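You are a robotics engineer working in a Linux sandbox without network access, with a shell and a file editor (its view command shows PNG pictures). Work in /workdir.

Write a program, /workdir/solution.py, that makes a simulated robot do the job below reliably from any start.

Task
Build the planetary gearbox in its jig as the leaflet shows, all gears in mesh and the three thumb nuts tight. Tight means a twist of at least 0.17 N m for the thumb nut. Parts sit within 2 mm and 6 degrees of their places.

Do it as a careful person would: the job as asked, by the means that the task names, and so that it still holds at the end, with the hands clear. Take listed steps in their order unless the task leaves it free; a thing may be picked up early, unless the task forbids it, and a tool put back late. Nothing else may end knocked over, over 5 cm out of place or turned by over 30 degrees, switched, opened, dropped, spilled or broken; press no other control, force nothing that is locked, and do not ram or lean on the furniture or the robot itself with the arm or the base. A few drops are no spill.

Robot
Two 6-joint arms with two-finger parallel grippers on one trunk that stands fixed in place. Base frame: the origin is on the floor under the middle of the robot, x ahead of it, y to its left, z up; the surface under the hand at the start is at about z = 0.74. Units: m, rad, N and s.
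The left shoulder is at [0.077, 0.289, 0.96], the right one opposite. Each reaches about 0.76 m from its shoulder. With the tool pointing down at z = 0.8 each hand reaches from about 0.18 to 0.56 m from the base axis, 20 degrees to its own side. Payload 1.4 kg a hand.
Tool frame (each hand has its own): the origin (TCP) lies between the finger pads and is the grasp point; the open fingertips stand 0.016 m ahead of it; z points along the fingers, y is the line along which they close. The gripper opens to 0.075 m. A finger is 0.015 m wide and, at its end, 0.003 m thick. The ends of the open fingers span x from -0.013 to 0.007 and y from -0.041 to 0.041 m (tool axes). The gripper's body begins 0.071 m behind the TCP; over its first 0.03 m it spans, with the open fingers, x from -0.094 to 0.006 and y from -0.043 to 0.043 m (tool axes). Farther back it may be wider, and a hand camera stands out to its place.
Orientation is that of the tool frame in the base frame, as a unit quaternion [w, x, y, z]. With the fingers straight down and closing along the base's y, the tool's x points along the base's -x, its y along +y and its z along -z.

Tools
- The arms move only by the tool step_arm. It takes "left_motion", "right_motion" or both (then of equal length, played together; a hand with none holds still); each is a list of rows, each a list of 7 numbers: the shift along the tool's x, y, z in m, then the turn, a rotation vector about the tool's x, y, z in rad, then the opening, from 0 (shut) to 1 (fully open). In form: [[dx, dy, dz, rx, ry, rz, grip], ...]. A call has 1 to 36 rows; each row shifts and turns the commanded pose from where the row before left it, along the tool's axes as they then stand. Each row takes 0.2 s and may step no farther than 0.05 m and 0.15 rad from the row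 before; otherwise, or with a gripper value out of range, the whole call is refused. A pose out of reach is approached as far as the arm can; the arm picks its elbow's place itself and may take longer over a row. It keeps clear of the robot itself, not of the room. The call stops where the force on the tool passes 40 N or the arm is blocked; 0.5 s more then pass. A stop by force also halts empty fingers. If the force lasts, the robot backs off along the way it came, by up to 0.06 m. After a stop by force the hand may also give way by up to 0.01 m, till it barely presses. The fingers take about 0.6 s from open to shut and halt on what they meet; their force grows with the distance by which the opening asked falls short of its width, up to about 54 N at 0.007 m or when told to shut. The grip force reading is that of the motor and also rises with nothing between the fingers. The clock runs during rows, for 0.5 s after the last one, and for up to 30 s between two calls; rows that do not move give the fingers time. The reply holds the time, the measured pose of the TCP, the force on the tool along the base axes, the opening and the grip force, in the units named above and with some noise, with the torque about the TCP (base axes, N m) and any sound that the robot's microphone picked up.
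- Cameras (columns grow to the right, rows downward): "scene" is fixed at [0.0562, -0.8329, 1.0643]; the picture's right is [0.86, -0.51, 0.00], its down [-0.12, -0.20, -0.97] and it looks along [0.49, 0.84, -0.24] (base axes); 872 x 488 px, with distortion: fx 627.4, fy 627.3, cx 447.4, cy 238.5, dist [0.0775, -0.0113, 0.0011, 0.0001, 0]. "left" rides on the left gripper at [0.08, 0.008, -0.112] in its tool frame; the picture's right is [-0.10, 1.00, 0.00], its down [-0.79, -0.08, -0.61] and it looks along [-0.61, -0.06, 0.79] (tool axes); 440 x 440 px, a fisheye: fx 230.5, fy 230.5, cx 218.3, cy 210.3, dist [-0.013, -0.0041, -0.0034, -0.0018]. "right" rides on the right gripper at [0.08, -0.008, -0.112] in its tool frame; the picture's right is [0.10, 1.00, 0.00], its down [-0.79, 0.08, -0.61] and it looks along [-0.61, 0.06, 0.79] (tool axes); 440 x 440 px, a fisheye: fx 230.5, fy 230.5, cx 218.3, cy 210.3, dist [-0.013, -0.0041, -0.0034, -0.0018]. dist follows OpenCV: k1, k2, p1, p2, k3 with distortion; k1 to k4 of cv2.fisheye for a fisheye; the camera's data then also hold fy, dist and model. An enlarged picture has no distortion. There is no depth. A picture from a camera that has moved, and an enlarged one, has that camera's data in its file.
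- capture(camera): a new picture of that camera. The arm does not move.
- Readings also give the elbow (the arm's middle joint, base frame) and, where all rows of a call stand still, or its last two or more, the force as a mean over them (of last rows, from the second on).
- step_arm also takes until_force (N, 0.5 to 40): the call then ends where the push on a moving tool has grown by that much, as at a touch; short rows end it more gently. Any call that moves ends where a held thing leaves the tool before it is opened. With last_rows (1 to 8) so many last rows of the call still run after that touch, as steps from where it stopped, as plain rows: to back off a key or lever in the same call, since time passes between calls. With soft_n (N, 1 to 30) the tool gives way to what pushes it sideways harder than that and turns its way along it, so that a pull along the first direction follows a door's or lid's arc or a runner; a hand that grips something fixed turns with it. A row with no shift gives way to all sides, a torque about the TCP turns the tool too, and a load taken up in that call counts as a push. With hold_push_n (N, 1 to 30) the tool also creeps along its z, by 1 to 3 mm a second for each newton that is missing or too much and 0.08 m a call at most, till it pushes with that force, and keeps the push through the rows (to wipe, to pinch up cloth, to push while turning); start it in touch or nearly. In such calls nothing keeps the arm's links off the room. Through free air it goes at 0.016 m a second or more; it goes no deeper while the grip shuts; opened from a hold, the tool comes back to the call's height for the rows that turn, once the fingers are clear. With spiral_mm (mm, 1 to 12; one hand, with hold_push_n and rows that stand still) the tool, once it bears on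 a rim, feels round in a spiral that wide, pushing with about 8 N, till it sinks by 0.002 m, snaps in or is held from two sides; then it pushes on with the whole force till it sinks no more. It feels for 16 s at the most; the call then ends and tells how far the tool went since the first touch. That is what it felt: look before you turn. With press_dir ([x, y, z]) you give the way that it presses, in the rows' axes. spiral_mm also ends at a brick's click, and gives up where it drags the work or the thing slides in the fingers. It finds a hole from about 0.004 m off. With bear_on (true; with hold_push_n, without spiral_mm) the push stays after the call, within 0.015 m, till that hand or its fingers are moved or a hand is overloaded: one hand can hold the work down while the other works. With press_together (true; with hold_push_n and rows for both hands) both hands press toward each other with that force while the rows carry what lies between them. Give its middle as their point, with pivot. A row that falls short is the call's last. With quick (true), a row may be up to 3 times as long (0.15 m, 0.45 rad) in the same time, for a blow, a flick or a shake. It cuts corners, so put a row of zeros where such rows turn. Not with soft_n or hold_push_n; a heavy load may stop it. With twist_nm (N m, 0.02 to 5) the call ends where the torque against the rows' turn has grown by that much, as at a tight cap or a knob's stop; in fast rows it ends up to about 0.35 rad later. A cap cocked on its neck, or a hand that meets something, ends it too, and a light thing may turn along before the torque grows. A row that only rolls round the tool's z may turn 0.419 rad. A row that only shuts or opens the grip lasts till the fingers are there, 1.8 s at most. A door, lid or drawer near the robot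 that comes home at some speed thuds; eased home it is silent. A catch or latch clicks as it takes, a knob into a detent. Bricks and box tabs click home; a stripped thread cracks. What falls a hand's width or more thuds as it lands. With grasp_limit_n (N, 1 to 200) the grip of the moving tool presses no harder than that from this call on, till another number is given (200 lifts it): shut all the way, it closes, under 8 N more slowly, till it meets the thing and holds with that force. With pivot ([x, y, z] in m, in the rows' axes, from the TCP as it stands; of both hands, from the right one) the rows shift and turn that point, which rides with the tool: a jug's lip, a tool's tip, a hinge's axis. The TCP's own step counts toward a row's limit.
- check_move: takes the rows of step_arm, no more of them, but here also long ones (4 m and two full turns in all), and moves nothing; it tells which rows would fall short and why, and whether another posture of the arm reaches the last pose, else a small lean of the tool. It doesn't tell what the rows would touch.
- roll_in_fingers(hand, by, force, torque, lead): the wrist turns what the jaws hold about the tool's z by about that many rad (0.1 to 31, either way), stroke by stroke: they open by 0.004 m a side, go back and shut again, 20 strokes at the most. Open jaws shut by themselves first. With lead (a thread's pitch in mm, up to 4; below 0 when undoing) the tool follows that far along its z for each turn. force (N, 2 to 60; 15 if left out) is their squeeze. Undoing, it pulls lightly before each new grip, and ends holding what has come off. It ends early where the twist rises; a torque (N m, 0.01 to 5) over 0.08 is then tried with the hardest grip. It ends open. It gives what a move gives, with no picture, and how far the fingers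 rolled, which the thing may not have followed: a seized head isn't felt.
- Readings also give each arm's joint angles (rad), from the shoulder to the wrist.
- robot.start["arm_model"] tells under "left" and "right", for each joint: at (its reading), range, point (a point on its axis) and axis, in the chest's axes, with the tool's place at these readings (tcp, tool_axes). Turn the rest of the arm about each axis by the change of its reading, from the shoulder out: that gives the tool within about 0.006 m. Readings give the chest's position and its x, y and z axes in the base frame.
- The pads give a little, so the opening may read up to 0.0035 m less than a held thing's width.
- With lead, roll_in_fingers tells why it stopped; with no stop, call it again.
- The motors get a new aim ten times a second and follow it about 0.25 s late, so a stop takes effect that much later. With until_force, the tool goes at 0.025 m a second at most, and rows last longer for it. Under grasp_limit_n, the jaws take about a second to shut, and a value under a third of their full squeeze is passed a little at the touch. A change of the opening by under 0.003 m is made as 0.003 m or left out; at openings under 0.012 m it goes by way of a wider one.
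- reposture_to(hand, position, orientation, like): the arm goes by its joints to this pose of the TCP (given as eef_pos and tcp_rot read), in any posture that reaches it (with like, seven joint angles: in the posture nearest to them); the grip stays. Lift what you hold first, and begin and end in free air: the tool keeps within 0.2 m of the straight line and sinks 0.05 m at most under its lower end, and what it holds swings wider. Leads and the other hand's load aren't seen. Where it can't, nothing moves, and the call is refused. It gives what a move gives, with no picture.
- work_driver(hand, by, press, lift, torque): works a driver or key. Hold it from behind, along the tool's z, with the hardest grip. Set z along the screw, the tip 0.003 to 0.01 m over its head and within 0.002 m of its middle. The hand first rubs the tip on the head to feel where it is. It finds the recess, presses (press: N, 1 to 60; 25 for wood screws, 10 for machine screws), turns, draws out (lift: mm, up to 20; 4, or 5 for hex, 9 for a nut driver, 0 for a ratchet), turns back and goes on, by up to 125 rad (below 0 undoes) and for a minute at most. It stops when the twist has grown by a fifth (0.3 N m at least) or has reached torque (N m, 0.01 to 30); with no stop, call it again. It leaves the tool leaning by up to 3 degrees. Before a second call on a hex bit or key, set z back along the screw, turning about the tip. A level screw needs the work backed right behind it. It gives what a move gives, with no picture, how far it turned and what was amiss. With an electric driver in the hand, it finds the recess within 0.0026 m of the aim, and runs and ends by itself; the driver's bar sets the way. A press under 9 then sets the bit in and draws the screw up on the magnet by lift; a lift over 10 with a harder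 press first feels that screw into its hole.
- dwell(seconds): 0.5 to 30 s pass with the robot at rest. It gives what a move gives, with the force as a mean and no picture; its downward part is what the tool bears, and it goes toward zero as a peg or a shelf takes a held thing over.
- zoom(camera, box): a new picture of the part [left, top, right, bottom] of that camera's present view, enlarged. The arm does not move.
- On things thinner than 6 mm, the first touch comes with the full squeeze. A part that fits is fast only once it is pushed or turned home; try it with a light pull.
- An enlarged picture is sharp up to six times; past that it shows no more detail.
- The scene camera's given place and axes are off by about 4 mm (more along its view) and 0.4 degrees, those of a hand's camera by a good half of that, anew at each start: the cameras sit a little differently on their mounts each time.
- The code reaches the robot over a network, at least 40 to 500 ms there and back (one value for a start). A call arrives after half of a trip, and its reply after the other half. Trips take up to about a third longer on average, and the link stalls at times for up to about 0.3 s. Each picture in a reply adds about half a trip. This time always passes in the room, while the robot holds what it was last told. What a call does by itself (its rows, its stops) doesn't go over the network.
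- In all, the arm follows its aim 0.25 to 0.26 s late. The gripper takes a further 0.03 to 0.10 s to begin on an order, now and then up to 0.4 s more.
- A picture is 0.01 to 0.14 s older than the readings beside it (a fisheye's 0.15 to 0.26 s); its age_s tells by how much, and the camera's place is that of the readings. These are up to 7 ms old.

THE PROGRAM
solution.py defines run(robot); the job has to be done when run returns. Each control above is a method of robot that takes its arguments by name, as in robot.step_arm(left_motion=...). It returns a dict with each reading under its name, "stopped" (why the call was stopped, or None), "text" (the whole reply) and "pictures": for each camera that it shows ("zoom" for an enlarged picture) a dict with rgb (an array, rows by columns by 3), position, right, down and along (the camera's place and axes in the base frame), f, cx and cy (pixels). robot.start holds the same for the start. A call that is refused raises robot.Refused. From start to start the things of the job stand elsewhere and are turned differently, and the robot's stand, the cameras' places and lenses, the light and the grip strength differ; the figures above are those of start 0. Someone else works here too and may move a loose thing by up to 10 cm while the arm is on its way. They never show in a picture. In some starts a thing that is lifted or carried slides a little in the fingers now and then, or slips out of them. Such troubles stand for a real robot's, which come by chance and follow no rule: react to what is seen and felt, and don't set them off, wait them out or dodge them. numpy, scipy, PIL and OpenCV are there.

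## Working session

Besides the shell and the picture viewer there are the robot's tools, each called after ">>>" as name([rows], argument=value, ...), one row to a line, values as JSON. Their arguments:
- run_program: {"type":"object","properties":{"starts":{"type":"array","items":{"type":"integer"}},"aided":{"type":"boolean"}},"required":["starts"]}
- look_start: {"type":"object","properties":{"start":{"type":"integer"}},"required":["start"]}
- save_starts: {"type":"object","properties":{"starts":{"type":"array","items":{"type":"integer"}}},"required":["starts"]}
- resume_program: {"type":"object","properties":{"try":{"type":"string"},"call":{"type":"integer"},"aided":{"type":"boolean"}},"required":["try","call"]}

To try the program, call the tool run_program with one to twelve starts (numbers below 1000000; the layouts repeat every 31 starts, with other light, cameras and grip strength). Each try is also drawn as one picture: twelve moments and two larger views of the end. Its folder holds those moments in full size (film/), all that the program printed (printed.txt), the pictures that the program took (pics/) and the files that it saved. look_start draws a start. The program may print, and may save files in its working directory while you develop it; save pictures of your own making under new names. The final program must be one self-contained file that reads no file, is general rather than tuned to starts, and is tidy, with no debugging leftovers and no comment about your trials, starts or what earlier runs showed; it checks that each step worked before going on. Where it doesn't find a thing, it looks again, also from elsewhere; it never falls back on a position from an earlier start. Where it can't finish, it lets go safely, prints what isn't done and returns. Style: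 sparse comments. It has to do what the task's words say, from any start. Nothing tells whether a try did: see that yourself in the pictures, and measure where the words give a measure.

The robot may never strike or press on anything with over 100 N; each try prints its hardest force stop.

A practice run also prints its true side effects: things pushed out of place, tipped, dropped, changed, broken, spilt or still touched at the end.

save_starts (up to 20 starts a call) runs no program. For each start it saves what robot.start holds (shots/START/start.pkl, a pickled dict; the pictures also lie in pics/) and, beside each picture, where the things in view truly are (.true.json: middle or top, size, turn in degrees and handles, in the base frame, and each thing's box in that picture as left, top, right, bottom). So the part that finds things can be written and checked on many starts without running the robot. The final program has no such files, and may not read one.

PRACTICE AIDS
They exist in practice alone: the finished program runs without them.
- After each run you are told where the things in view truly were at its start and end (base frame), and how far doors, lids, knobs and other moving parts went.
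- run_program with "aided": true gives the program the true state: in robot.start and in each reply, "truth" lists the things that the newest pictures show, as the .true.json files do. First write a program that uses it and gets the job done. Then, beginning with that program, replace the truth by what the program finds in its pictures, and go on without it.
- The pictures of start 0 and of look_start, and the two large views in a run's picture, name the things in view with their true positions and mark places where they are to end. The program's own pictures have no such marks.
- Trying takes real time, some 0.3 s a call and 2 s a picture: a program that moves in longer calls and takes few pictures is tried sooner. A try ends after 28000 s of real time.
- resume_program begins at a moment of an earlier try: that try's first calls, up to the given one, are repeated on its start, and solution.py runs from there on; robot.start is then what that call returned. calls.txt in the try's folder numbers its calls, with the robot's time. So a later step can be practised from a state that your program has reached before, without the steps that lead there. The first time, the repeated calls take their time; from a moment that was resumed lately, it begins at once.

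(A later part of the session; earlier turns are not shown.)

```bash
cd /workdir; cat src/e_arm.py src/f_space.py src/g_bench.py
```

```text
# ---------------------------------------------------------------- arms

UPPER_ARM, FOREARM, ELBOW_BEND, WRIST = 0.264, 0.2523, 0.2403, 0.0739
HAND = np.array([0.044, 0, 0.1663])
LOWEST = np.array([-2.583, -1.536, 0.38, -1.536, 0.035, -2.059])
HIGHEST = np.array([3.019, 2.059, 2.85, 1.536, 3.107, 2.059])
# Expected size of an arm's errors: joint zeros, the place and turn of its foot, the turn of its camera.
ERRORS = np.r_[np.array([1.5, 1.5, 1.5, 3, 3, 3]) * DEG, leeway(2.5, 0.5, 0.1), np.full(3, 0.3 * DEG)]


class Arm:
    """Poses are true ones in the base frame; 'read' and 'aim' are in the terms of the motors."""

    def __init__(self, robot, name):
        self.robot, self.name, self.side = robot, name, 1 if name == 'right' else -1
        self.shoulder = np.array(robot.start['chest position']) + (0.06, -0.3 * self.side, 0)
        self.home = pose(pointing(0, 0), (0.27, -0.44 * self.side, 1.0))
        self.errors, self.sightings = np.zeros(len(ERRORS)), []
        self.take(robot.start)
        self.aim, self.opening, self.pending = self.read, self.width, []
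        self.lens = robot.start['pictures'][name]
        self.given_mount = self.seat = inv(self.read) @ camera_pose(self.lens)
        self.load, self.in_hand = None, None

    def take(self, reply):
        w, x, y, z = reply[self.name + '_tcp_rot']
        self.read = pose(Rotation.from_quat([x, y, z, w]).as_matrix(), reply[self.name + '_eef_pos'])
        self.joints = np.delete(reply[self.name + '_joint angles'], 2)
        self.width = reply[self.name + '_width']
        self.force, self.torque = (np.array(reply[self.name + key]) for key in ('_wrist_force', '_ft_torque'))
        self.stopped = reply['stopped']

    def forward(self, q):
        q = np.moveaxis(q, -1, 0)
        lower, pitch = q[1] + q[2] - ELBOW_BEND, q[1] + q[2] + q[3]
        out = 0.02 + UPPER_ARM * np.sin(q[1]) + FOREARM * np.sin(lower) + WRIST * np.sin(pitch)
        up = UPPER_ARM * np.cos(q[1]) + FOREARM * np.cos(lower) + WRIST * np.cos(pitch)
        wrist = np.concatenate([polar(out, self.side * q[0]), up[..., None]], -1)
        R = (about(EZ, self.side * q[0]) @ about(EY, pitch) @ about(EX, self.side * (q[4] - np.pi / 2))
             @ about(EZ, self.side * q[5]))
        return pose(R, self.shoulder + wrist + R @ HAND)

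    def inverse(self, T):
        wrist = T[..., :3, 3] - T[..., :3, :3] @ HAND - self.shoulder
        heading = np.arctan2(wrist[..., 1], wrist[..., 0])
        M = about(EZ, -heading) @ T[..., :3, :3]
        pitch = np.arctan2(M[..., 0, 2], M[..., 2, 2]) % (2 * np.pi)
        out, up = norm(wrist[..., :2]) - 0.02 - WRIST * np.sin(pitch), wrist[..., 2] - WRIST * np.cos(pitch)
        fold = np.arccos(np.clip((out ** 2 + up ** 2 - UPPER_ARM ** 2 - FOREARM ** 2) / (2 * UPPER_ARM * FOREARM), -1, 1))
        lean = np.arctan2(out, up) - np.arctan2(FOREARM * np.sin(fold), UPPER_ARM + FOREARM * np.cos(fold))
        return np.stack([self.side * heading, lean, fold + ELBOW_BEND, pitch - lean - fold - ELBOW_BEND,
                         np.pi / 2 - self.side * np.arcsin(np.clip(M[..., 1, 2], -1, 1)),
                         self.side * np.arctan2(M[..., 1, 0], M[..., 1, 1])], -1)

    def foot(self, errors):
        return moved(pose(p=self.shoulder), errors[6:12]) @ pose(p=-self.shoulder)

    def true_pose(self, q, errors=None):
        errors = self.errors if errors is None else errors
        return self.foot(errors) @ self.forward(q + errors[:6])

    def joints_for(self, T):
        return np.clip(self.inverse(inv(self.foot(self.errors)) @ T) - self.errors[:6], LOWEST, HIGHEST)

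    def slack(self, T):
        """How far the joints stay from their limits at these poses; zero is out of reach."""
        q = self.joints_for(T)
        return np.minimum(q - LOWEST, HIGHEST - q).min(-1)

    @property
    def pose(self):
        return self.true_pose(self.joints) @ inv(self.forward(self.joints)) @ self.read

    @property
    def mount(self):
        return pose(rot(self.errors[12:])) @ self.seat

    # motion

    def play(self, aims, wait=True, **options):
        """Sends rows that lead through these poses; without wait they are kept for the next call."""
        for aim in aims:
            self.pending.append((self.aim, aim, self.opening))
            self.aim = aim
        while wait and self.pending:
            starts, ends, openings = map(np.array, zip(*self.pending[:36]))
            del self.pending[:36]
            steps = inv(starts) @ ends
            rows = np.c_[steps[:, :3, 3], rotvec(steps[:, :3, :3]), np.clip(openings / SPAN, 0, 1)]
            try:
                self.take(self.robot.step_arm(**{self.name + '_motion': rows.tolist()}, **options))
            except self.robot.Refused as refusal:
                self.aim, self.pending = starts[0], []
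                raise Trouble('a move was refused: %s' % refusal)
            if self.stopped:
                way = np.concatenate([moved(starts, between(starts, ends) * s) for s in np.linspace(0, 1, 11)])
                self.aim, self.pending = way[np.argmin(norm(between(way, self.read) / leeway(10, 5, 5)))], []
                self.resync(norm(between(self.aim, self.read) / leeway(3, 2, 2)) > 1)

    def resync(self, share):
        """Takes the command to be nearer to the reading, so that the next move makes up for the difference."""
        self.aim = moved(self.aim, between(self.aim, self.read) * share)

    def follow(self, path, pace=0.03, turn=0.13, ease=True, wait=True, **options):
        """Runs along the joint angles given as a function of 0..1, at so many m and rad a row."""
        dense = self.forward(path(np.linspace(0, 1, 41)))
        steps = between(dense[:-1], dense[1:])
        lead = between(dense[0], self.aim)
        need = max(norm(steps[:, :3]).max() * 40 / pace, norm(steps[:, 3:]).max() * 40 / turn)
        need += max(norm(lead[:3]) / pace, norm(lead[3:]) / turn)
        speed = np.r_[0.5, np.ones(int(need)), 0.5, [0.15, 0] * wait] if ease else np.ones(int(need) + 1)
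        s = np.cumsum(speed) / speed.sum()
        self.play(moved(self.forward(path(s)), np.outer(1 - s, lead)), wait, **options)

    @property
    def goal(self):
        return self.true_pose(self.inverse(self.aim))

    def line(self, T, pace=0.02, **options):
        start = self.goal
        self.follow(lambda s: self.joints_for(moved(start, np.outer(s, between(start, T)))), pace, **options)

    def swing(self, T, **options):
        start, end = self.inverse(self.aim), self.joints_for(T)
        self.follow(lambda s: start + np.outer(s, end - start), 0.045, **options)

    def orbit(self, centre, angle, press=0.0, **options):
        """Turns the tool about the upright through a point, pressing down by that much."""
        if press:
            self.line(shift(*pressing(self.goal) * press) @ self.goal, ease=False, wait=False)
        start = shift(*-centre) @ self.goal
        self.follow(lambda s: self.joints_for(shift(*centre) @ spin(angle * s) @ start), **options)

    def settle(self, T, within, rise, tries=3):
        """Corrects for the soft joints until the tool is at T."""
        for _ in range(tries):
            off = between(T, self.pose)
            if norm(off[:2]) < within and abs(off[2]) < rise and norm(off[3:]) < 1 * DEG:
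                return
            self.resync(0.6)
            self.line(T, ease=False)

    def approach(self, T):
        """Comes down by stages to just over T, so that the joints' friction acts as it will on the way on."""
        for height in (5 * MM, 2.5 * MM):
            self.line(raised(T, height), 0.004, ease=False)
            self.resync(0.6)
        self.line(raised(T, 1.5 * MM), ease=False)
        self.settle(raised(T, 1.5 * MM), 0.5 * MM, 1.2 * MM)

    def lower(self, T, push=7):
        """Goes down to T unless something is in the way, and tells how far above it the tool ends."""
        deeper = 0.0
        for _ in range(3):
            self.line(raised(T, -deeper), 0.005, ease=False, until_force=push)
            height = self.pose[2, 3] - T[2, 3]
            if self.stopped or height < 1 * MM or self.force[2] > push:
                break
            deeper += min(height, 3 * MM)
        return height

    def grip(self, opening, squeeze=None, wait=True):
        self.opening = opening
        self.play([self.aim], wait, **({'grasp_limit_n': squeeze} if squeeze else {}))

    # pictures

    def look(self, point, radius):
        X = apply(inv(self.pose @ self.mount), np.asarray(point))
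        angle = np.arctan2(norm(X[:2]), X[2])
        spot = (self.lens['cx'], self.lens['cy']) + unit(X[:2]) * self.lens['f'] * angle
        size = np.array(self.lens['rgb'].shape[1::-1])
        half = int(np.clip(self.lens['f'] * np.arctan(radius / norm(X)), size[0] / 12, size[0] * 0.36))
        spot = np.clip(np.round(spot), half, size - half)
        picture = self.robot.zoom(camera=self.name, box=[int(v) for v in (*(spot - half), *(spot + half))])['pictures']['zoom']
        read = camera_pose(picture) @ inv(self.given_mount)
        tool = self.true_pose(self.joints) @ inv(self.forward(self.joints)) @ read
        view = View(picture['rgb'], picture['f'], picture['cx'], picture['cy'], tool @ self.mount)
        view.tool, view.joints = tool, self.joints
        view.slip = inv(self.forward(self.joints)) @ read
        view.hand = self.outline(view, tool)
        return view

    def outline(self, view, T):
        """The depth of this hand in a view, drawn a little large."""
        hand = view.cover([(mesh, T) for mesh in (Mesh(finger_solids(self.width)), PALM, CAMERA_POD)])
        return cv2.erode(depth_of(hand), np.ones((7, 7)))

    def find_fingers(self, view):
        """Corrects the camera's place on the hand by the picture of the fingers."""
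        fingers, free = Mesh(finger_solids(self.width)), leeway(3, 0.05, 0.05)
        cover = depth_of(view.cover([(PALM, view.tool)]))
        starts = slides(view, fingers, view.tool, edge_maps(view, 2), 30, 2, cover)
        best = max((fit([view], fingers, T, free, (12, 8, 5, 3), [cover]) for _, T in starts), key=lambda f: f.score)
        if best.score > 0.4:
            self.seat = pose(p=-(inv(view.tool) @ best.T)[:3, 3]) @ self.seat
        return best.score > 0.4


def pressing(T):
    """The way to aim for a push straight down: a leaning tool gives way outward."""
    return -EZ - 0.9 * T[:3, 2] * (1, 1, 0)


def camera_pose(picture):
    axes = np.array([picture['right'], picture['down'], picture['along']]).T
    return pose(Rotation.from_matrix(axes).as_matrix(), picture['position'])


def calibrate(arms, jig):
    """Finds the arms' errors and the jig's place from all sightings of the jig."""
    n = len(ERRORS)

    def jig_at(x):
        return pose(about(EZ, x[-1]), (x[-3], x[-2], PLATE))

    def misses(x):
        rows = [x[:-3] / np.tile(ERRORS, len(arms))]
        for k, arm in enumerate(arms):
            if arm.sightings:
                errors = x[k * n:k * n + n]
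                joints, slips, seen = map(np.array, zip(*arm.sightings))
                found = arm.true_pose(joints, errors) @ slips @ pose(rot(errors[12:])) @ arm.seat @ seen
                miss = between(found, jig_at(x)) / leeway(0.7, 0.2, 0.2)
                rows.append((miss / (1 + (miss ** 2).mean(1, keepdims=True) / 9) ** 0.25).ravel())
        return np.concatenate(rows)

    x = np.concatenate([arm.errors for arm in arms] + [jig[:2, 3], [yaw_of(jig)]])
    for _ in range(8):
        now = misses(x)
        slopes = np.array([(misses(x + d) - now) / 1e-6 for d in np.eye(len(x)) * 1e-6]).T
        step = np.linalg.lstsq(slopes, -now, rcond=None)[0]
        x += step
        if np.abs(step).max() < 2e-4:
            break
    for k, arm in enumerate(arms):
        arm.errors = x[k * n:k * n + n]
    return jig_at(x)


# ---------------------------------------------------------------- free space and grasps

def hand_points():
    """Points on the shut hand, which way each moves as it opens, and which belong to the fingertips."""
    fingers = Mesh(finger_solids(0.02))
    tips, rest = fingers.surface(2.2 * MM), fingers.surface(7 * MM)
    tips, rest = tips[tips[:, 2] > -6 * MM], rest[rest[:, 2] <= -6 * MM]
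    body = np.vstack([PALM.surface(16 * MM), CAMERA_POD.surface(13 * MM)])
    sway = np.r_[np.sign(tips[:, 1]), np.sign(rest[:, 1]), np.zeros(len(body))][:, None] * EY / 2
    zone = np.repeat([0, 1, 2], [len(tips), len(rest), len(body)])
    return (np.vstack([tips, rest, body]) - sway * 0.02).astype(np.float32), sway.astype(np.float32), zone


HAND_POINTS, HAND_SWAY, HAND_ZONE = hand_points()


def disc(radius):
    return cv2.getStructuringElement(cv2.MORPH_ELLIPSE, (2 * radius + 1,) * 2)


class Relief:
    """The height of everything on the table, in cells of 1 mm, grown for the tips, the fingers and the hand."""
    CORNER = np.array([0.0, -0.8], np.float32)

    def __init__(self, ground, clouds):
        self.heights = ground.copy()
        for points in clouds:
            np.maximum.at(self.heights, self.cells(points), points[:, 2].astype(np.float32))
        near = cv2.dilate(self.heights, disc(2))
        middle = cv2.dilate(near, disc(2))
        self.layers = np.stack([near + 0.7 * MM, middle + 2 * MM, cv2.dilate(middle, np.ones((13, 13))) + 6 * MM])

    @classmethod
    def cells(cls, points):
        index = ((points[..., :2] - cls.CORNER) / MM + 0.5).astype(int)
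        return index[..., 0].clip(0, 999), index[..., 1].clip(0, 1599)

    def clearance(self, Ts, points, zones):
        """For each pose: how high the lowest of the points is above what lies under it."""
        found = []
        for chunk in np.array_split(Ts.astype(np.float32), len(Ts) // 150 + 1):
            P = points @ chunk[:, :3, :3].swapaxes(1, 2) + chunk[:, None, :3, 3]
            found.append((P[..., 2] - self.layers[(zones, *self.cells(P))]).min(1))
        return np.concatenate(found)

    def hand_clearance(self, Ts, widths):
        widths, room = np.broadcast_to(widths, len(Ts)), np.zeros(len(Ts))
        for width in np.unique(widths):
            room[widths == width] = self.clearance(Ts[widths == width], HAND_POINTS + HAND_SWAY * np.float32(width), HAND_ZONE)
        return room


def pad_points():
    x, z = np.meshgrid(np.arange(-20, 6.6, 0.5), np.arange(0, 16.1, 0.5))
    on = (x >= np.interp(z, [f[0] for f in FINGER], [f[1] for f in FINGER])) & (np.hypot(x - 1.6, z - 16) < 14)
    return np.c_[x[on], 0 * x[on], z[on]] * MM


class Grasps:
    """All ways to hold a kind of part, short of its symmetries: the tool's poses in its axes, widths and costs."""

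    def __init__(self, kind):
        pad, found = pad_points(), []
        corner = kind.cloud.min(0) - 4 * MM
        filled = np.zeros(((kind.cloud.max(0) - corner) / MM).astype(int) + 6, bool)
        filled[tuple(np.round((kind.cloud - corner) / MM).astype(int).T)] = True
        farthest = 91 if kind.flips else 175
        for grip, pitch in itertools.product(kind.grips, np.arange(-farthest, farthest + 1, 7) * DEG):
            R, tall = pointing(grip.angle - 90 * DEG, pitch), grip.high - grip.low
            touch = pad @ R.T
            depths = {min(depth * MM, tall - 2 * MM) for depth in (12, 8, 5.5, 4)}
            depths = depths if tall > 7 * MM else {tall - 1.2 * MM, tall, tall + 2.5 * MM}
            if abs(pitch) < 65 * DEG:
                lifts = [grip.high - depth - touch[:, 2].min() for depth in depths]
            elif abs(pitch) > 115 * DEG:
                lifts = [grip.low + depth - touch[:, 2].max() for depth in depths]
            else:
                lifts = [(grip.low + grip.high) / 2 - touch[:, 2].mean()]
            for lift in lifts:
                on = (touch[:, 2] + lift < grip.high) & (touch[:, 2] + lift > grip.low)
                area = on.sum() / 4
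                if area > 15:
                    T = pose(R, np.r_[grip.at - touch[on, :2].mean(0), lift])
                    P = np.vstack([apply(T, HAND_POINTS + HAND_SWAY * (grip.width + gap * MM)) for gap in (3.5, 10)])
                    index = np.round((P - corner) / MM).astype(int)
                    if not filled[tuple(index[((index >= 0) & (index < filled.shape)).all(1)].T)].any():
                        found.append((T, grip.width, grip.cost + 60 / area))
        self.T, self.width, self.cost = map(np.array, zip(*found))
        alone = Relief(np.full((1000, 1600), -1, np.float32), [kind.cloud + 0.5 * EX])
        self.lifts_off = alone.hand_clearance(shift(0.5) @ self.T, self.width + 8 * MM) > 0


def grasps_of(kind):
    kind.grasps = kind.grasps or Grasps(kind)
    return kind.grasps


def posture_cost(arm, Ts):
    """What speaks against working at these poses; inf where the arm cannot."""
    slack = np.minimum(arm.slack(Ts), arm.slack(raised(Ts, 0.06)))
    lean = np.arccos(np.clip(-Ts[..., 2, 2], -1, 1))
    return np.where(slack > 0.08, 0.25 / np.maximum(slack, 0.08) + (lean / (40 * DEG)) ** 2, np.inf)


# ---------------------------------------------------------------- the bench: what is where, and moving over it

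FIXTURE = np.vstack([BASE.surface(1.5 * MM), STANDS.surface(1.5 * MM)])


class Bench:
    def __init__(self, robot):
        self.robot = robot
        self.arms = [Arm(robot, 'left'), Arm(robot, 'right')]
        self.jig = shift(0.52, 0, PLATE)
        self.loose, self.built, self.clutter = [], [], []
        self.busy = None
        self.lay_ground()

    def other(self, arm):
        return self.arms[arm is self.arms[0]]

    def lay_ground(self):
        x, y = np.meshgrid(np.arange(1000, dtype=np.float32) * MM, np.arange(1600, dtype=np.float32) * MM - 0.8, indexing='ij')
        back = inv(self.jig).astype(np.float32)
        u, v = (back[k, 0] * x + back[k, 1] * y + back[k, 3] for k in (0, 1))
        self.ground = np.where((np.abs(u) < BOARD_SIZE[0]) & (np.abs(v) < BOARD_SIZE[1]), BOARD, TABLE).astype(np.float32)
        leaflet = (u > 0.16) & (np.abs(v) < 0.31)
        self.ground[leaflet] = np.minimum(TABLE + (u[leaflet] - 0.16) * 1.9, 1.01)
        self.ground[u < TABLE_EDGE - 0.01] = TABLE - 0.05
        self.ground[x < 0.14] = 0.93
        self.ground[x < 0.08] = 1.3

    def relief(self, without=None, extra=()):
        clouds = [apply(self.jig, FIXTURE)] + self.clutter
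        clouds += [apply(p.T, p.kind.cloud) for p in [*self.loose, *extra]]
        clouds += [apply(self.jig @ p.T, p.kind.cloud) for p in self.built if p is not without]
        return Relief(self.ground, clouds)

    def clear(self, arm, Ts, relief):
        """How high the hand and its load stay above everything at these poses."""
        room = relief.hand_clearance(Ts, arm.opening if arm.load is None else arm.width)
        if arm.load:
            points = apply(arm.in_hand, arm.load.kind.cloud[::15])
            room = np.minimum(room, relief.clearance(Ts, points, np.full(len(points), 2)))
        return room

    def lookout(self, arm):
        """The pose from which an idle hand watches the jig."""
        R = pointing(55 * DEG * arm.side, 48 * DEG)
        return pose(R, apply(self.jig, EZ * 0.03) - R @ (arm.mount[:3, 3] + 0.46 * unit(np.array([-0.21, 0, 1]))))

    def leaves_room(self, arm, T):
        """Whether a hand at T stays clear of the other one at its lookout."""
        post = self.lookout(self.other(arm))
        ahead = unit(post[:3, 2] * (1, 1, 0))
        return (apply(T, HAND_POINTS) @ ahead).min() > (apply(post, HAND_POINTS) @ ahead).max() + 0.03

    def travel(self, arm, T, relief=None):
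        """Gets the other arm out of the way and goes to T."""
        relief, other = relief or self.relief(), self.other(arm)
        if norm((other.pose - other.home)[:3, 3]) > 0.03:
            room = self.leaves_room(arm, arm.goal) and self.leaves_room(arm, T)
            self.park(other, self.lookout(other) if room else other.home, relief)
        self.busy = arm
        self.cross(arm, T, relief)

    def cross(self, arm, T, relief):
        """Rises, crosses over and comes down to T."""
        here = arm.goal
        for level in np.arange(min(here[2, 3], T[2, 3]), 1.1, 0.015):
            ends = [raised(P, max(0, level - P[2, 3])) for P in (here, T)]
            start, end = (arm.joints_for(P) for P in ends)
            way = np.array([arm.true_pose(start + (end - start) * s) for s in np.linspace(0, 1, 25)])
            if self.clear(arm, way, relief).min() > min(0.014, *self.clear(arm, np.array([raised(here, 0.02), raised(T, 0.02)]), relief)):
                break
        sinks = ends[1][2, 3] > T[2, 3]
        if ends[0][2, 3] > here[2, 3] + 2 * MM:
            arm.line(ends[0], 0.03, wait=False)
        arm.swing(ends[1], wait=not sinks)
        if sinks:
            arm.line(T, 0.025)
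        if arm.stopped:
            raise Trouble('the %s arm was stopped on its way' % arm.name)
        arm.resync(1 if norm(between(arm.aim, arm.read)[:3]) > 4 * MM else 0.3)

    def park(self, arm, T, relief=None):
        if norm(between(arm.pose, T) / leeway(30, 10, 10)) > 1:
            self.cross(arm, T, relief or self.relief())

    def viewpoints(self, arm, point, distance, relief, leans=(0,), margin=0.02):
        """Poses from which the camera sees the point clear of the fingers, with their costs."""
        facing = np.arctan2(*(point - arm.shoulder)[1::-1])
        grid = np.array(list(itertools.product(np.arange(-100, 101, 20), np.arange(-14, 50, 7), leans))) * DEG
        R = pointing(facing + grid[:, 0], grid[:, 1]) @ about(EX, grid[:, 2])
        Ts = pose(R, point - R @ (arm.mount[:3, 3] + distance * unit(np.array([-0.14, 0, 1]))))
        Ts = Ts[arm.slack(Ts) > 0.1]
        if len(Ts):
            Ts = Ts[relief.hand_clearance(Ts, SPAN) > margin]
        sight = unit((Ts @ arm.mount)[:, :3, 3] - point)
        return Ts, sight, 0.1 / arm.slack(Ts) + 3 * (1 - sight[:, 2])

    def view_of(self, point, distance, radius, unlike=(), arms=None):
        """Goes to a good place to see the point from, unlike the given views, and looks."""
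        relief, options = self.relief(), []
        for arm in arms or self.arms:
            for farther in (0, 0.05, 0.12):
                Ts, sight, cost = self.viewpoints(arm, point, distance + farther, relief)
                for view in unlike:
                    cost += 4 * np.exp(-(1 - sight @ unit(view.T[:3, 3] - point)) / 0.08)
                cost += farther * 15 + norm(between(Ts, arm.pose) * (2, 2, 2, 0.3, 0.3, 0.3))
                options += [(c, arm, T) for c, T in zip(cost, Ts)]
        if not options:
            raise Trouble('no place to look from')
        _, arm, T = min(options, key=lambda o: o[0])
        arm.opening = SPAN
        self.travel(arm, T, relief)
        return arm, arm.look(point, radius)

    # the jig

    def hidden(self, view, arm, without=(), base=False):
        """The depth of whatever may stand in front of a thing in this view."""
        bodies = [(p.mesh, self.jig @ p.T) for p in self.built if p not in without] + [(BASE, self.jig)] * base
        if arm.load and arm.load not in without:
            bodies.append((arm.load.mesh, arm.pose @ arm.in_hand))
        return np.minimum(view.hand, cv2.erode(depth_of(view.cover(bodies)), np.ones((3, 3))))

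    def fit_jig(self, arm, view, starts, reach):
        cover, maps = self.hidden(view, arm), edge_maps(view, 2.5)
        found = sorted((c for T in starts for c in slides(view, BASE, T, maps, reach, 3, cover)), key=lambda c: -c[0])
        fits = [fit([view], BASE, T, leeway(20, 5, 5), (14, 10, 6, 3), [cover]) for _, T in found[:4]]
        return max(fits, key=lambda f: f.score, default=Fit(self.jig))

    def observe(self, arm):
        """Sees where the jig is from this arm's posture; gives the other hand's view of it, tied to that, or None."""
        found = self.fit_jig(arm, arm.look(apply(self.jig, EZ * 0.012), 0.085), [self.jig], 18)
        if found.score > 0.4:
            self.jig = found.T
        other = self.other(arm)
        if other.load or not self.leaves_room(arm, arm.pose):
            return None
        self.park(other, self.lookout(other))
        side = other.look(apply(self.jig, EZ * 0.025), 0.095)
        own = side.hand
        side.hand = np.minimum(own, arm.outline(side, arm.pose))
        found = self.fit_jig(arm, side, [self.jig], 39)
        side.T = self.jig @ inv(found.T) @ side.T
        side.hand = np.minimum(own, arm.outline(side, arm.pose))
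        return side if found.score > 0.4 else None

    def note_jig(self, arm, view, T):
        arm.sightings.append((view.joints, view.slip, inv(view.T) @ T))
        self.jig = calibrate(self.arms, self.jig)

    def find_jig(self, arm):
        for k, y in enumerate((0, -0.1, 0.1, -0.2, 0.2)):
            middle = np.array([0.52, y - 0.03, PLATE])
            arm.opening = SPAN
            arm.swing(pose(pointing(0.6 * arm.side, 0.25), (0.41, middle[1] - 0.08 * arm.side, 0.99)))
            view = arm.look(middle, 0.2)
            turns = np.arange(-8, 9, 4) if k == 0 else np.arange(-45, 45, 5)
            starts = [pose(about(EZ, a * DEG), middle + (dx, dy, 0)) for a in turns for dx in (-0.06, 0.06) for dy in (-0.07, 0.07)]
            found = self.fit_jig(arm, view, starts, 60)
            found = max((fit([view], BASE, found.T @ spin(a * 90 * DEG), leeway(5, 2, 2), (6, 3), [view.hand]) for a in range(4)),
                        key=lambda f: f.score)
            if found.score > 0.5:
                self.jig = found.T
                return self.note_jig(arm, view, found.T)
        raise Trouble('the jig is not to be seen')

    def learn_arm(self, arm):
        """Looks at the jig in many postures, which tells where the arm's readings are off."""
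        self.park(self.other(arm), self.other(arm).home)
        self.find_jig(arm)
        self.lay_ground()
        relief = self.relief()
        Ts = np.concatenate([self.viewpoints(arm, self.jig[:3, 3], d, relief, (-15, 0, 15), 0.06)[0] for d in (0.25, 0.31)])
        Ts = Ts[(Ts[:, 2, 2] < -0.75) & (arm.slack(Ts) > 0.2)]
        joints, chosen = arm.joints_for(Ts), [arm.joints]
        for _ in range(8):
            chosen.append(joints[np.argmax(norm(joints[:, None] - np.array(chosen)).min(1))])
        chosen, fingers_seen = chosen[1:], False
        while chosen:
            q = chosen.pop(int(np.argmin(norm(np.array(chosen) - arm.joints))))
            arm.opening = SPAN if fingers_seen else 0.045
            self.cross(arm, arm.true_pose(q), relief)
            if not fingers_seen:
                fingers_seen = arm.find_fingers(arm.look(apply(arm.pose, EZ * -0.004), 0.05))
            view = arm.look(self.jig[:3, 3], 0.125)
            found = self.fit_jig(arm, view, [self.jig @ spin(a * DEG) for a in (-3, 0, 3)], 48)
            if found.score > 0.5:
                self.note_jig(arm, view, found.T)
        if len(arm.sightings) < 4 or not fingers_seen:
            raise Trouble('the %s camera shows too little' % arm.name)
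```

```bash
cd /workdir; cat src/c_parts.py; cat dev/hook.py
```

```text
# ---------------------------------------------------------------- the kit

TABLE, BOARD, PLATE = 0.740, 0.754, 0.778
BOARD_SIZE = 0.135, 0.35      # half its depth and half its width
TABLE_EDGE = -0.222           # from the jig's middle
THIRDS = np.arange(3) * 120 * DEG
STUD_CIRCLE, PIN_CIRCLE = 52, 24
STUD_TOP = 54 * MM


def teeth(full, end, count, height, chamfer):
    turns = np.arange(count) * 2 * np.pi / count
    return [capped((mirrored(end, a), 0), (mirrored(full, a), chamfer), (mirrored(full, a), height - chamfer),
                   (mirrored(end, a), height)) for a in turns]


def gear(height):
    full = [(8.8, 1.38), (10.75, 1.6), (11.96, 1.36), (13.6, 0.47)]
    end = [(8.8, 0.8), (10.25, 0.58), (11.26, 0.43), (12.53, 0.24)]
    return teeth(full, end, 12, height, 1.2) + [holed(circle(9.54), polygon(3.11, 12, 24), 0.7, height)]


def hexagon(apothem, z0, z1, chamfer):
    outline = circle(apothem / np.cos(30 * DEG), 6, phase=30 * DEG)
    return capped((outline, z0), (outline, z1 - chamfer), (outline * (1 - chamfer / apothem), z1))


def carrier_arms():
    return [s for a in THIRDS for s in (slab(mirrored([(8.5, 6), (27.5, 6), (30.5, 3)], a), 0, 4.45),
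                                        pin(3, 3, 16.2, 1.15, polar(PIN_CIRCLE, a)))]


def eyes(height):
    return [s for a in THIRDS for s in (
        holed(circle(8, 16, polar(STUD_CIRCLE, a), a), polygon(3.3, 8, 16, polar(STUD_CIRCLE, a), a), 0.85, height),
        box(42, 47, -5.6, 5.6, 0, height, turn=a))]


def ring_solids(height=19.3):
    outer, root = (circle(r, 36, phase=5 * DEG) for r in (44.6, 38.45))
    return (teeth([(34.36, 0.72), (39, 2.07)], [(35.5, 0.2), (39, 1.2)], 36, height, 1.45) + eyes(height)
            + [solid((root, 0), (outer, 0), (outer, height), (root, height))])


def nut_solids():
    knob, core = circle(1, 84) * (11.92 + 0.58 * np.cos(np.arange(84) * np.pi / 3))[:, None], circle(4.3, 84)
    return [solid((core, 4.1), (knob, 4.1), (knob, 14), (core, 14)),
            turned([(4.3, 0), (7.3, 0), (7.3, 5), (4.3, 5)]),
            turned([(3.9, -0.05), (4.4, -0.05), (4.4, 14.05), (3.9, 14.05), (3.2, 13.3), (3.2, 0.7)], skin='brass'),
            turned([(3.15, 0.9), (3.5, 0.9), (3.5, 13.1), (3.15, 13.1)], skin='steel')]


def base_solids():
    square = circle(1, 48)
    square *= 62 / np.abs(square).max(1, keepdims=True)
    bore = [(circle(r, 48), z) for r, z in ((14.7, 0), (14.15, -0.6), (14.15, -6), (7.8, -6), (7.8, -23.7))]
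    blocks = [box(*xy, -23.7, -15.3, turn=k * 90 * DEG) for k in range(4)
              for xy in ((62.3, 70.2, 48.4, 70.2), (48.4, 62.8, 62.3, 70.2))]
    studs = [pin(2.8, 0, STUD_TOP / MM, 1, polar(STUD_CIRCLE, a)) for a in THIRDS]
    return [solid((square, -23.7), (square, 0), *bore)] + blocks + studs


class Grip:
    """Where two pads can hold a part: the middle, the closing line, the width and the heights they touch."""

    def __init__(self, at, angle, width, low, high, cost=0.0):
        self.at, self.angle, self.cost = np.array(at) * MM, angle * DEG, cost
        self.width, self.low, self.high = width * MM, low * MM, high * MM


class Kind:
    """A sort of part. It looks the same order times in a turn, and rights itself from a tilt of steady degrees."""

    def __init__(self, name, colour, solids, order, grips, steady, flips=False):
        self.name, self.colour, self.mesh, self.order, self.grips = name, colour, Mesh(solids), order, grips
        self.steady = steady * DEG
        self.colours = {skin: shade for skin, shade in (('body', colour), ('brass', 'brass')) if skin in self.mesh.skins}
        self.bottom, self.top = self.mesh.points[:, 2].min(), self.mesh.points[:, 2].max()
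        self.turns = spin(2 * np.pi * np.arange(order) / order)
        self.flips, self.over = flips, pose(rot(EX * np.pi), EZ * self.top)
        self.symmetries = np.concatenate([self.turns, self.turns @ self.over]) if flips else self.turns
        self.cloud = self.mesh.surface(1 * MM)
        self.grasps = self.aspects = None

    def upward(self, T):
        return T @ self.over if self.flips and T[2, 2] < 0 else T


def across(at, angle, *sizes, **cost):
    return [Grip(at, angle + half, *sizes, **cost) for half in (0, 180)]


def all_round(at, angles, *sizes, **cost):
    return [Grip(at, angle, *sizes, **cost) for angle in angles]


def carrier_grips(by_one_arm, by_two_pins):
    return (across((9.25, 0), 0, 42.5, 0, 4.45) + across((6, 10.4), -30, 47.6, 4.45, 15, cost=by_two_pins)
            + across((17, 0), 90, 12, 0, 4.45, cost=by_one_arm) + all_round((PIN_CIRCLE, 0), range(0, 360, 30), 6, 4.45, 15.4, cost=5))


BASE = Mesh(base_solids())
STANDS = Mesh([pin(radius, -24, height - 24, 0.3, at) for at, radius, height in (
    ((-26, -112), 6, 5), ((73, -150), 9.5, 21), ((-15, -198), 10, 10), ((-15, -198), 4.5, 18),
    ((60.5, -283), 11.5, 11.3), ((60.5, -283), 4.5, 19.3))])
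BEARING = Kind('bearing', 'blue', [
    turned([(12.5, 0), (13.5, 0), (14, 0.5), (14, 7.5), (13.5, 8), (12.5, 8)], skin='steel', n=36),
    turned([(6.7, 0), (8.4, 0), (8.4, 8), (6.7, 8), (6.05, 7.35), (6.05, 0.65)], skin='steel', n=36),
    turned([(8.2, 0.2), (12.7, 0.2), (12.7, 7.8), (8.2, 7.8)], n=36)], 24, [Grip((0, 0), 0, 28, 0, 8)], 50, flips=True)
OUTPUT_CARRIER = Kind('output carrier', 'green', carrier_arms() + [
    slab(circle(12, 20), 0, 4.45), pin(2.5, 3, 14.75, 1.1),
    turned([(0, -20), (4.9, -20), (5.9, -19), (5.9, 1), (0, 1)])], 3,
    carrier_grips(3, 6) + all_round((0, 0), range(0, 120, 20), 5, 4.45, 14)
    + all_round((0, 0), range(0, 120, 20), 11.8, -19, 0, cost=0.5), 50)
MIDDLE_SUN = Kind('middle sun', 'yellow', gear(13) + [hexagon(6, 9, 18, 0.8), pin(2.5, 17, 28, 1)], 6,
                  [Grip((0, 0), a, 26.5, 0, 13) for a in (15, 45)], 42)
PLANET = Kind('planet', 'orange', gear(12), 12, [Grip((0, 0), 15, 26.5, 0, 12)], 48, flips=True)
RING = Kind('ring', 'blue', ring_solids(), 3,
            [g for a in range(20, 101, 10) for g in across(polar(39.5, a * DEG), a, 10.2, 0, 19.3)], 25, flips=True)
MIDDLE_CARRIER = Kind('middle carrier', 'white', carrier_arms() + [holed(circle(12), polygon(6.17, 6, 24), 0.8, 4.45)], 3,
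                      carrier_grips(0.5, 0.5), 30)
INPUT_SUN = Kind('input sun', 'red', gear(13) + [pin(6.05, 9, 21.4, 0.3, skin='body'), hexagon(5, 20, 32, 1)], 6,
                 [Grip((0, 0), a, 26.5, 0, 13) for a in (15, 45)] + [Grip((0, 0), 0, 10, 21.4, 31, cost=1.0)], 38)
SPIDER = Kind('spider', 'teal', eyes(5.5) + [holed(circle(14.6), polygon(6.3, 12, 24), 0.9, 5.5)]
              + [box(10, 44.5, -7, 7, 0, 5.5, turn=a) for a in THIRDS], 3,
              [g for r in (22, 27, 33) for g in across((r, 0), 90, 14, 0, 5.5, cost=r / 30)], 25, flips=True)
NUT = Kind('thumb nut', 'black', nut_solids(), 14, [Grip((0, 0), 180 / 14, 24.2, 4.1, 14)], 30)
CRANK = Kind('crank', 'purple', [
    holed(circle(10.5, phase=30 * DEG), polygon(5.2, 6, 24, phase=30 * DEG), 0.8, 10),
    slab(mirrored([(8, 6.5), (32.1, 6.5), (36.1, 3.1)]), 0, 6.4), pin(6.27, 5, 29, 1.8, (29, 0), 'body')], 1,
    across((0, 0), 90, 21, 0, 10) + across((16, 0), 90, 13, 0, 6.4, cost=0.5)
    + [g for a in range(0, 180, 20) for g in across((29, 0), a, 12.5, 8, 27, cost=1.5)], 22)
KIT = {BEARING: 1, OUTPUT_CARRIER: 1, MIDDLE_SUN: 1, PLANET: 6, RING: 2, MIDDLE_CARRIER: 1, INPUT_SUN: 1,
       SPIDER: 1, NUT: 3, CRANK: 1}


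class Part:
    def __init__(self, kind, T):
        self.kind, self.mesh, self.T = kind, kind.mesh, T

    @property
    def middle(self):
        return apply(self.T, self.mesh.middle)


# ---------------------------------------------------------------- the hand's shape, in tool axes

SPAN = 0.075
FINGER = [(-58, -90, 4.2, 27.8, 20), (-40, -60, 3.2, 20.3, 14), (-27, -45, 2.4, 14.8, 8),
          (-9.3, -29.6, 1.4, 7.4, 5), (6, -14.5, 0.55, 4.6, 3.5), (16, -3.2, 0, 2.9, 2.9)]


def finger_solids(width):
    """FINGER lists, for each z: the back edge's x, the inner face's y, and the outer y in front and behind."""
    sections = [(np.array([(back, inner), (6.5, inner), (6.5, front), (back, behind)]) + (0, width / MM / 2), z)
                for z, back, inner, front, behind in FINGER]
    return [capped(*sections), capped(*[(o[::-1] * (1, -1), z) for o, z in sections])]


PALM = Mesh([box(-98, 9, -66, 66, -84, -57), pin(40, -215, -80, 1, (-44, 0))])
CAMERA_POD = Mesh([box(66, 102, -24, 24, -136, -96)])

# ---- development hooks
import pickle, time, os, sys, functools, traceback
NOW=[0.0]; LOG=[]; TRUTH=[]; CALLS=[0]; T0=time.time()
START=int(os.environ.get('MOCK_START') or (os.getcwd().split('start')[-1] if 'start' in os.getcwd() else 0))
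def fmt(x):
    if isinstance(x,np.ndarray): return '['+' '.join('%.1f'%v for v in x.ravel())+']'
    if isinstance(x,(float,np.floating)): return '%.2f'%x
    return str(x)
def say(*a):
    with open('trace.txt','a') as f: print('[%6.1f #%d r%d]'%(NOW[0],CALLS[0],time.time()-T0),*[fmt(x) for x in a],file=f)
np.set_printoptions(suppress=True,linewidth=200)
def wrap_(cls,name):
    def deco(f):
        orig=getattr(cls,name)
        setattr(cls,name,lambda *a,**k: f(orig,*a,**k))
    return deco
@wrap_(Arm,'take')
def _(o,self,reply):
    o(self,reply); NOW[0]=reply['time']
    LOG.append((NOW[0],self.name,self.read,getattr(self,'aim',None),self.force,self.torque,self.width,self.joints))
    if reply['stopped']: say('STOP',reply['stopped'][:130])
    extra=[l[:200] for l in reply['text'].split('\n') if l and l!=reply['stopped'] and not l.startswith(('time','left_','right_','chest','left joints allow','right joints allow'))]
    if extra: say('TEXT',extra)
def slim(v): return {k:x for k,x in v.__dict__.items() if k not in('soft','hand','colours')}
def mm6(d): return np.r_[d[:3]*1e3,d[3:]/DEG]
KNOWN=[]; BENCH=[None]
def watch(things):
    for t in things:
        if 'centre' not in t: continue
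        c=np.array(t['centre']); same=[k for k in KNOWN if k['name']==t['name']]
        near=min(same,key=lambda k:norm(np.array(k['centre'])-c),default=None)
        d=norm(np.array(near['centre'])-c) if near else 9
        if d<2.2*MM and abs(near.get('tilt',0)-t.get('tilt',0))<3: continue
        if BENCH[0] and any(a.load and norm(apply(a.pose@a.in_hand,a.load.mesh.middle)-c)<0.014 for a in BENCH[0].arms): continue
        if d<0.012 or (near and len(same)>={'planet gear':6,'ring gear':2,'thumb nut':3}.get(t['name'],1) and 'planet' not in t['name'] and 'nut' not in t['name']): KNOWN.remove(near)
        KNOWN.append(t)
        if BENCH[0] and NOW[0]>60: say('    TRUE',t['name'],apply(inv(BENCH[0].jig),c)*1e3,'yaw %.0f'%wrap(t.get('yaw',0)-yaw_of(BENCH[0].jig)/DEG,360),'tilt',t.get('tilt'))
@wrap_(Bench,'__init__')
def _(o,self,robot): o(self,robot); BENCH[0]=self
class Spy:
    def __init__(s,r): s.r=r; s.start=r.start; s.Refused=r.Refused; TRUTH[:]=r.start.get('truth',[]); watch(TRUTH)
    def __getattr__(s,n):
        f=getattr(s.r,n)
        def g(**k):
            r=f(**k); CALLS[0]+=1
            if r.get('truth'): TRUTH[:]=r['truth']; watch(r['truth'])
            return r
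        return g
NV=[0]; LASTVIEW=[None]
def keep(tag,view,bodies=(),**extra):
    os.makedirs('v',exist_ok=True); NV[0]+=1; name='v/%03d_%s'%(NV[0],tag.replace(' ','_'))
    d=slim(view); d['rgb']=cv2.imencode('.png',view.rgb,[cv2.IMWRITE_PNG_COMPRESSION,1])[1]
    names={id(k.mesh):k.name for k in KIT}; names[id(BASE)]='base'
    pickle.dump(dict(d,bodies=[(names[id(m)],T) for m,T in bodies],time=NOW[0],truth=list(TRUTH),**extra),open(name+'.pkl','wb'))
    return NV[0]
@wrap_(Arm,'look')
def _(o,self,*a):
    v=o(self,*a); v.arm=self.name; v.width=self.width; LASTVIEW[0]=v; return v
MATCHED=[None]; _match=match
def match(*a):
    MATCHED[0]=_match(*a); return MATCHED[0]
def stack(b): return [(p.kind.name,p.T) for p in b.built]
@wrap_(Scout,'identify')
def _(o,self,arm,view,kind,*a,**k):
    r=o(self,arm,view,kind,*a,**k); b=r or MATCHED[0][0]
    n=keep('id '+kind.name,view,[(kind.mesh,b.T)],ok=bool(r),jig=self.jig,built=stack(self))
    say('identify v%d'%n,kind.name,'OK' if r else 'no','edge',b.score,'col',b.colour,'n %d'%b.count,'tilt %.0f'%(tilt_of(b.T)/DEG),apply(inv(self.jig),apply(b.T,kind.mesh.middle))*1e3,'low %.1f'%(apply(b.T,kind.mesh.points)[:,2].min()*1e3))
    return r
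@wrap_(Scout,'scan')
def _(o,self,middle,*a):
    v=o(self,middle,*a); n=keep('scan',v,[(p.mesh,p.T) for p in self.loose],jig=self.jig); say('scan v%d'%n,apply(inv(self.jig),middle)*1e3); return v
KINDS={k.name:k for k in KIT}
def checkpoint(b,tag):
    P=lambda L:[(p.kind.name,p.T) for p in L]
    pickle.dump(dict(jig=b.jig,loose=P(b.loose),built=P(b.built),clutter=b.clutter,arms=[(a.errors,a.seat,a.given_mount,a.lens) for a in b.arms],
        more=[(a.aim,a.opening,None,a.load and a.load.kind.name,a.in_hand) for a in b.arms],calls=CALLS[0],start=dict(b.robot.start),nv=NV[0]),open('state_%s.pkl'%tag,'wb'))
    say('CHECKPOINT',tag,CALLS[0])
def restore(robot,path,cls):
    S=pickle.load(open('/workdir/runs/'+os.environ.get('MOCK_STATE',path),'rb')); robot.start=S['start']; CALLS[0]=S['calls']
    b=cls(robot); b.jig=S['jig']; b.lay_ground(); b.clutter=S['clutter']
    b.loose=[Part(KINDS[n],T) for n,T in S['loose']]; b.built=[Part(KINDS[n],T) for n,T in S.get('built',[])]
    r=robot.dwell(seconds=0.5)
    for k,a in enumerate(b.arms):
        a.errors,a.seat,a.given_mount,a.lens=S['arms'][k]; a.take(r); a.aim=a.read; a.opening=a.width
        if 'more' in S:
            a.aim,a.opening,_,n,a.in_hand=S['more'][k]; a.load=n and Part(KINDS[n],np.eye(4))
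    return b
@wrap_(Handler,'check_load')
def _(o,self,arm,side=None):
    before=arm.in_hand; r=o(self,arm,side); best=MATCHED[0][0]
    n=keep('held '+arm.load.kind.name,LASTVIEW[0],[(arm.load.mesh,best.T)],jig=self.jig,built=stack(self))
    say('held v%d'%n,arm.load.kind.name,'edge',best.score,'width %.1f'%(arm.width*1e3),'change',mm6(between(before,arm.in_hand)))
    return r
FITS=[]; _fit=fit
def fit(*a):
    f=_fit(*a); FITS.append(f); del FITS[:-8]; return f
_ranged=ranged
def ranged(view,side,mesh,T,cover):
    R=_ranged(view,side,mesh,T,cover); best=max(FITS[-5:],key=lambda f:f.score-8*norm((f.T-T)[:3,3]))
    sight,other=(unit(apply(T,mesh.middle)-v.T[:3,3]) for v in (view,side)); d=apply(best.T,mesh.middle)-apply(T,mesh.middle)
    n=keep('side',side,[(mesh,best.T)],mono=T,cover=cover.clip(0,9).astype(np.float16),eye=view.T)
    say(' ranged v%d'%n,'no' if R is T else 'by %.1f'%((R-T)[:3,3]@sight*1e3),'edge',best.score,'n %d'%best.count,'miss %.1f'%(d@unit(np.cross(sight,other))*1e3),'angle %.0f'%(np.arccos(sight@other)/DEG)); return R
@wrap_(Bench,'observe')
def _(o,self,arm):
    r=o(self,arm)
    if not r: say(' NO SIDE VIEW')
    return r
@wrap_(Builder,'on_course')
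def _(o,self,arm,target):
    r=o(self,arm,target); say(' on course' if r else ' OFF COURSE',mm6(between(target,nearest_twin(arm.load.kind,inv(self.jig)@arm.pose@arm.in_hand,target)))); return r
@wrap_(Arm,'approach')
def _(o,self,T):
    c=CALLS[0]; o(self,T); say(' approach',mm6(between(T,self.pose)),'calls',CALLS[0]-c)
@wrap_(Arm,'orbit')
def _(o,self,centre,angle,*a,**k):
    y=self.pose; o(self,centre,angle,*a,**k)
    if angle<0: say(' orbit %.0f got %.0f'%(angle/DEG,wrap(yaw_of(self.pose@inv(y))-angle)/DEG+angle/DEG),mm6(between(self.goal,self.pose))[:3],'F',self.force,'twist %.3f'%(self.torque+np.cross(self.pose[:3,3]-centre,self.force))[2],'w %.1f'%(self.width*1e3))
@wrap_(Fitter,'tighten')
def _(o,self,*a):
    r=o(self,*a); say('TIGHT' if r else 'NOT TIGHT'); return r
@wrap_(Fitter,'stroke_plan')
def _(o,self,nut):
    r=o(self,nut); say('SCREW',r[0].name,'pitch %.0f'%(np.arccos(-r[1][2,2])/DEG),'range %.0f %.0f'%(r[2]/DEG,r[3]/DEG),nut.T[:3,3]*1e3); return r
@wrap_(Bench,'fit_jig')
def _(o,self,arm,view,*a):
    f=o(self,arm,view,*a); n=keep('jig',view,[(BASE,f.T)]+[(p.mesh,f.T@p.T) for p in self.built])
    say('jig v%d'%n,'edge',f.score,'n %d'%f.count,'change',mm6(between(self.jig,f.T))); return f
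@wrap_(Builder,'review')
def _(o,self,arm,side):
    o(self,arm,side); S=sum(self.stage(),[])
    if S:
        n=keep('review',LASTVIEW[0],[(p.mesh,self.jig@p.T) for p in self.built],jig=self.jig)
        say('review v%d'%n,*['%s %s'%(p.kind.name[:8],fmt(np.r_[p.T[:3,3]*1e3,yaw_of(p.T)/DEG])) for p in S])
@wrap_(Builder,'mesh_error')
def _(o,self):
    e=o(self); say('mesh error',e/DEG); return e
@wrap_(Handler,'pick')
def _(o,self,arm,part,hold,width):
    T=part.T@hold; say('PICK',part.kind.name,arm.name,'lean %.0f'%(np.arccos(-T[2,2])/DEG),'in part %.0f'%(np.arccos(-abs(hold[2,2]) if part.kind.flips and hold[2,3]<0 else -hold[2,2])/DEG),'tilt %.0f'%(tilt_of(part.T)/DEG),'w',width*1e3,'slack',arm.slack(T))
    try: r=o(self,arm,part,hold,width)
    except Trouble: say(' NOT PICKED','width %.1f'%(arm.width*1e3)); raise
    say(' picked' if r else ' NOT PICKED','width %.1f'%(arm.width*1e3),mm6(between(part.T@hold,arm.pose)),arm.force); return r
@wrap_(Arm,'lower')
def _(o,self,T,*a):
    s=mm6(between(T,self.pose)); h=o(self,T,*a); say(' lower',s,'->',mm6(between(T,self.pose)),'F',self.force); return h
@wrap_(Builder,'wiggle')
def _(o,self,arm,P,r):
    o(self,arm,P,r); say(' WIGGLE',r*1e3,mm6(between(P@inv(arm.in_hand),arm.pose)),'F',arm.force)
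@wrap_(Builder,'choose')
def _(o,self,arm,step,*a):
    g,d=o(self,arm,step,*a); T=self.jig@g@inv(arm.in_hand)
    say(' goal',np.r_[g[:3,3]*1e3,yaw_of(step.kind.upward(g))/DEG],'drop',d*1e3,'lean %.0f'%(np.arccos(-T[2,2])/DEG),'slack',arm.slack(T)); return g,d
@wrap_(Builder,'confirm')
def _(o,self,arm,step,part,goal):
    r=o(self,arm,step,part,goal); T=nearest_twin(part.kind,inv(self.jig)@PLACED[0],goal)
    say('PLACED' if r else 'MISPLACED',part.kind.name,mm6(between(goal,T))); return r
PLACED=[None]
@wrap_(Handler,'placed')
def _(o,*a):
    PLACED[0]=o(*a); return PLACED[0]
@wrap_(Handler,'set_down')
def _(o,self,arm,*a):
    say('SET DOWN',arm.load.kind.name); return o(self,arm,*a)
@wrap_(Handler,'release')
def _(o,self,arm):
    say(' release tilt %.0f'%(tilt_of(arm.load.kind.upward(arm.pose@arm.in_hand))/DEG),'lean %.0f'%(np.arccos(-arm.pose[2,2])/DEG)); return o(self,arm)
@wrap_(Fitter,'attempt')
def _(o,self,step,*a):
    try: return o(self,step,*a)
    except Trouble as e: say('TROUBLE',e); raise
@wrap_(Fitter,'gauge')
def _(o,self,arm,nut):
    r=o(self,arm,nut); b=max(FITS[-6:],key=lambda f:f.score); n=keep('nut',LASTVIEW[0],[(NUT.mesh,b.T)],jig=self.jig); T=inv(self.jig)@b.T
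    say('NUT v%d'%n,b.score,'z %.2f'%(T[2,3]*1e3),(T-nut.T)[:2,3]*1e3,'tilt %.1f'%(tilt_of(T)/DEG),'jig',self.jig[:2,3]*1e3); return r
@wrap_(Builder,'put_in')
def _(o,self,step):
    i=len(self.built); say('=== STEP',i,step.kind.name); o(self,step); checkpoint(self,str(i))
@wrap_(Scout,'survey')
def _(o,self,kinds,near=None):
    say('SURVEY',[k.name for k in kinds] if kinds is not KIT else 'all'); o(self,kinds,near); say('lacking',[(k.name,self.lacking(k)) for k in KIT if self.lacking(k)])
    if kinds is KIT: checkpoint(self,'s')
real_run=run
def guarded(f,robot):
    try: f(Spy(robot))
    except Exception:
        say('CRASH',traceback.format_exc()); print(traceback.format_exc()[-600:])
    pickle.dump(LOG,open('log.pkl','wb')); say('END cpu',time.process_time())
```

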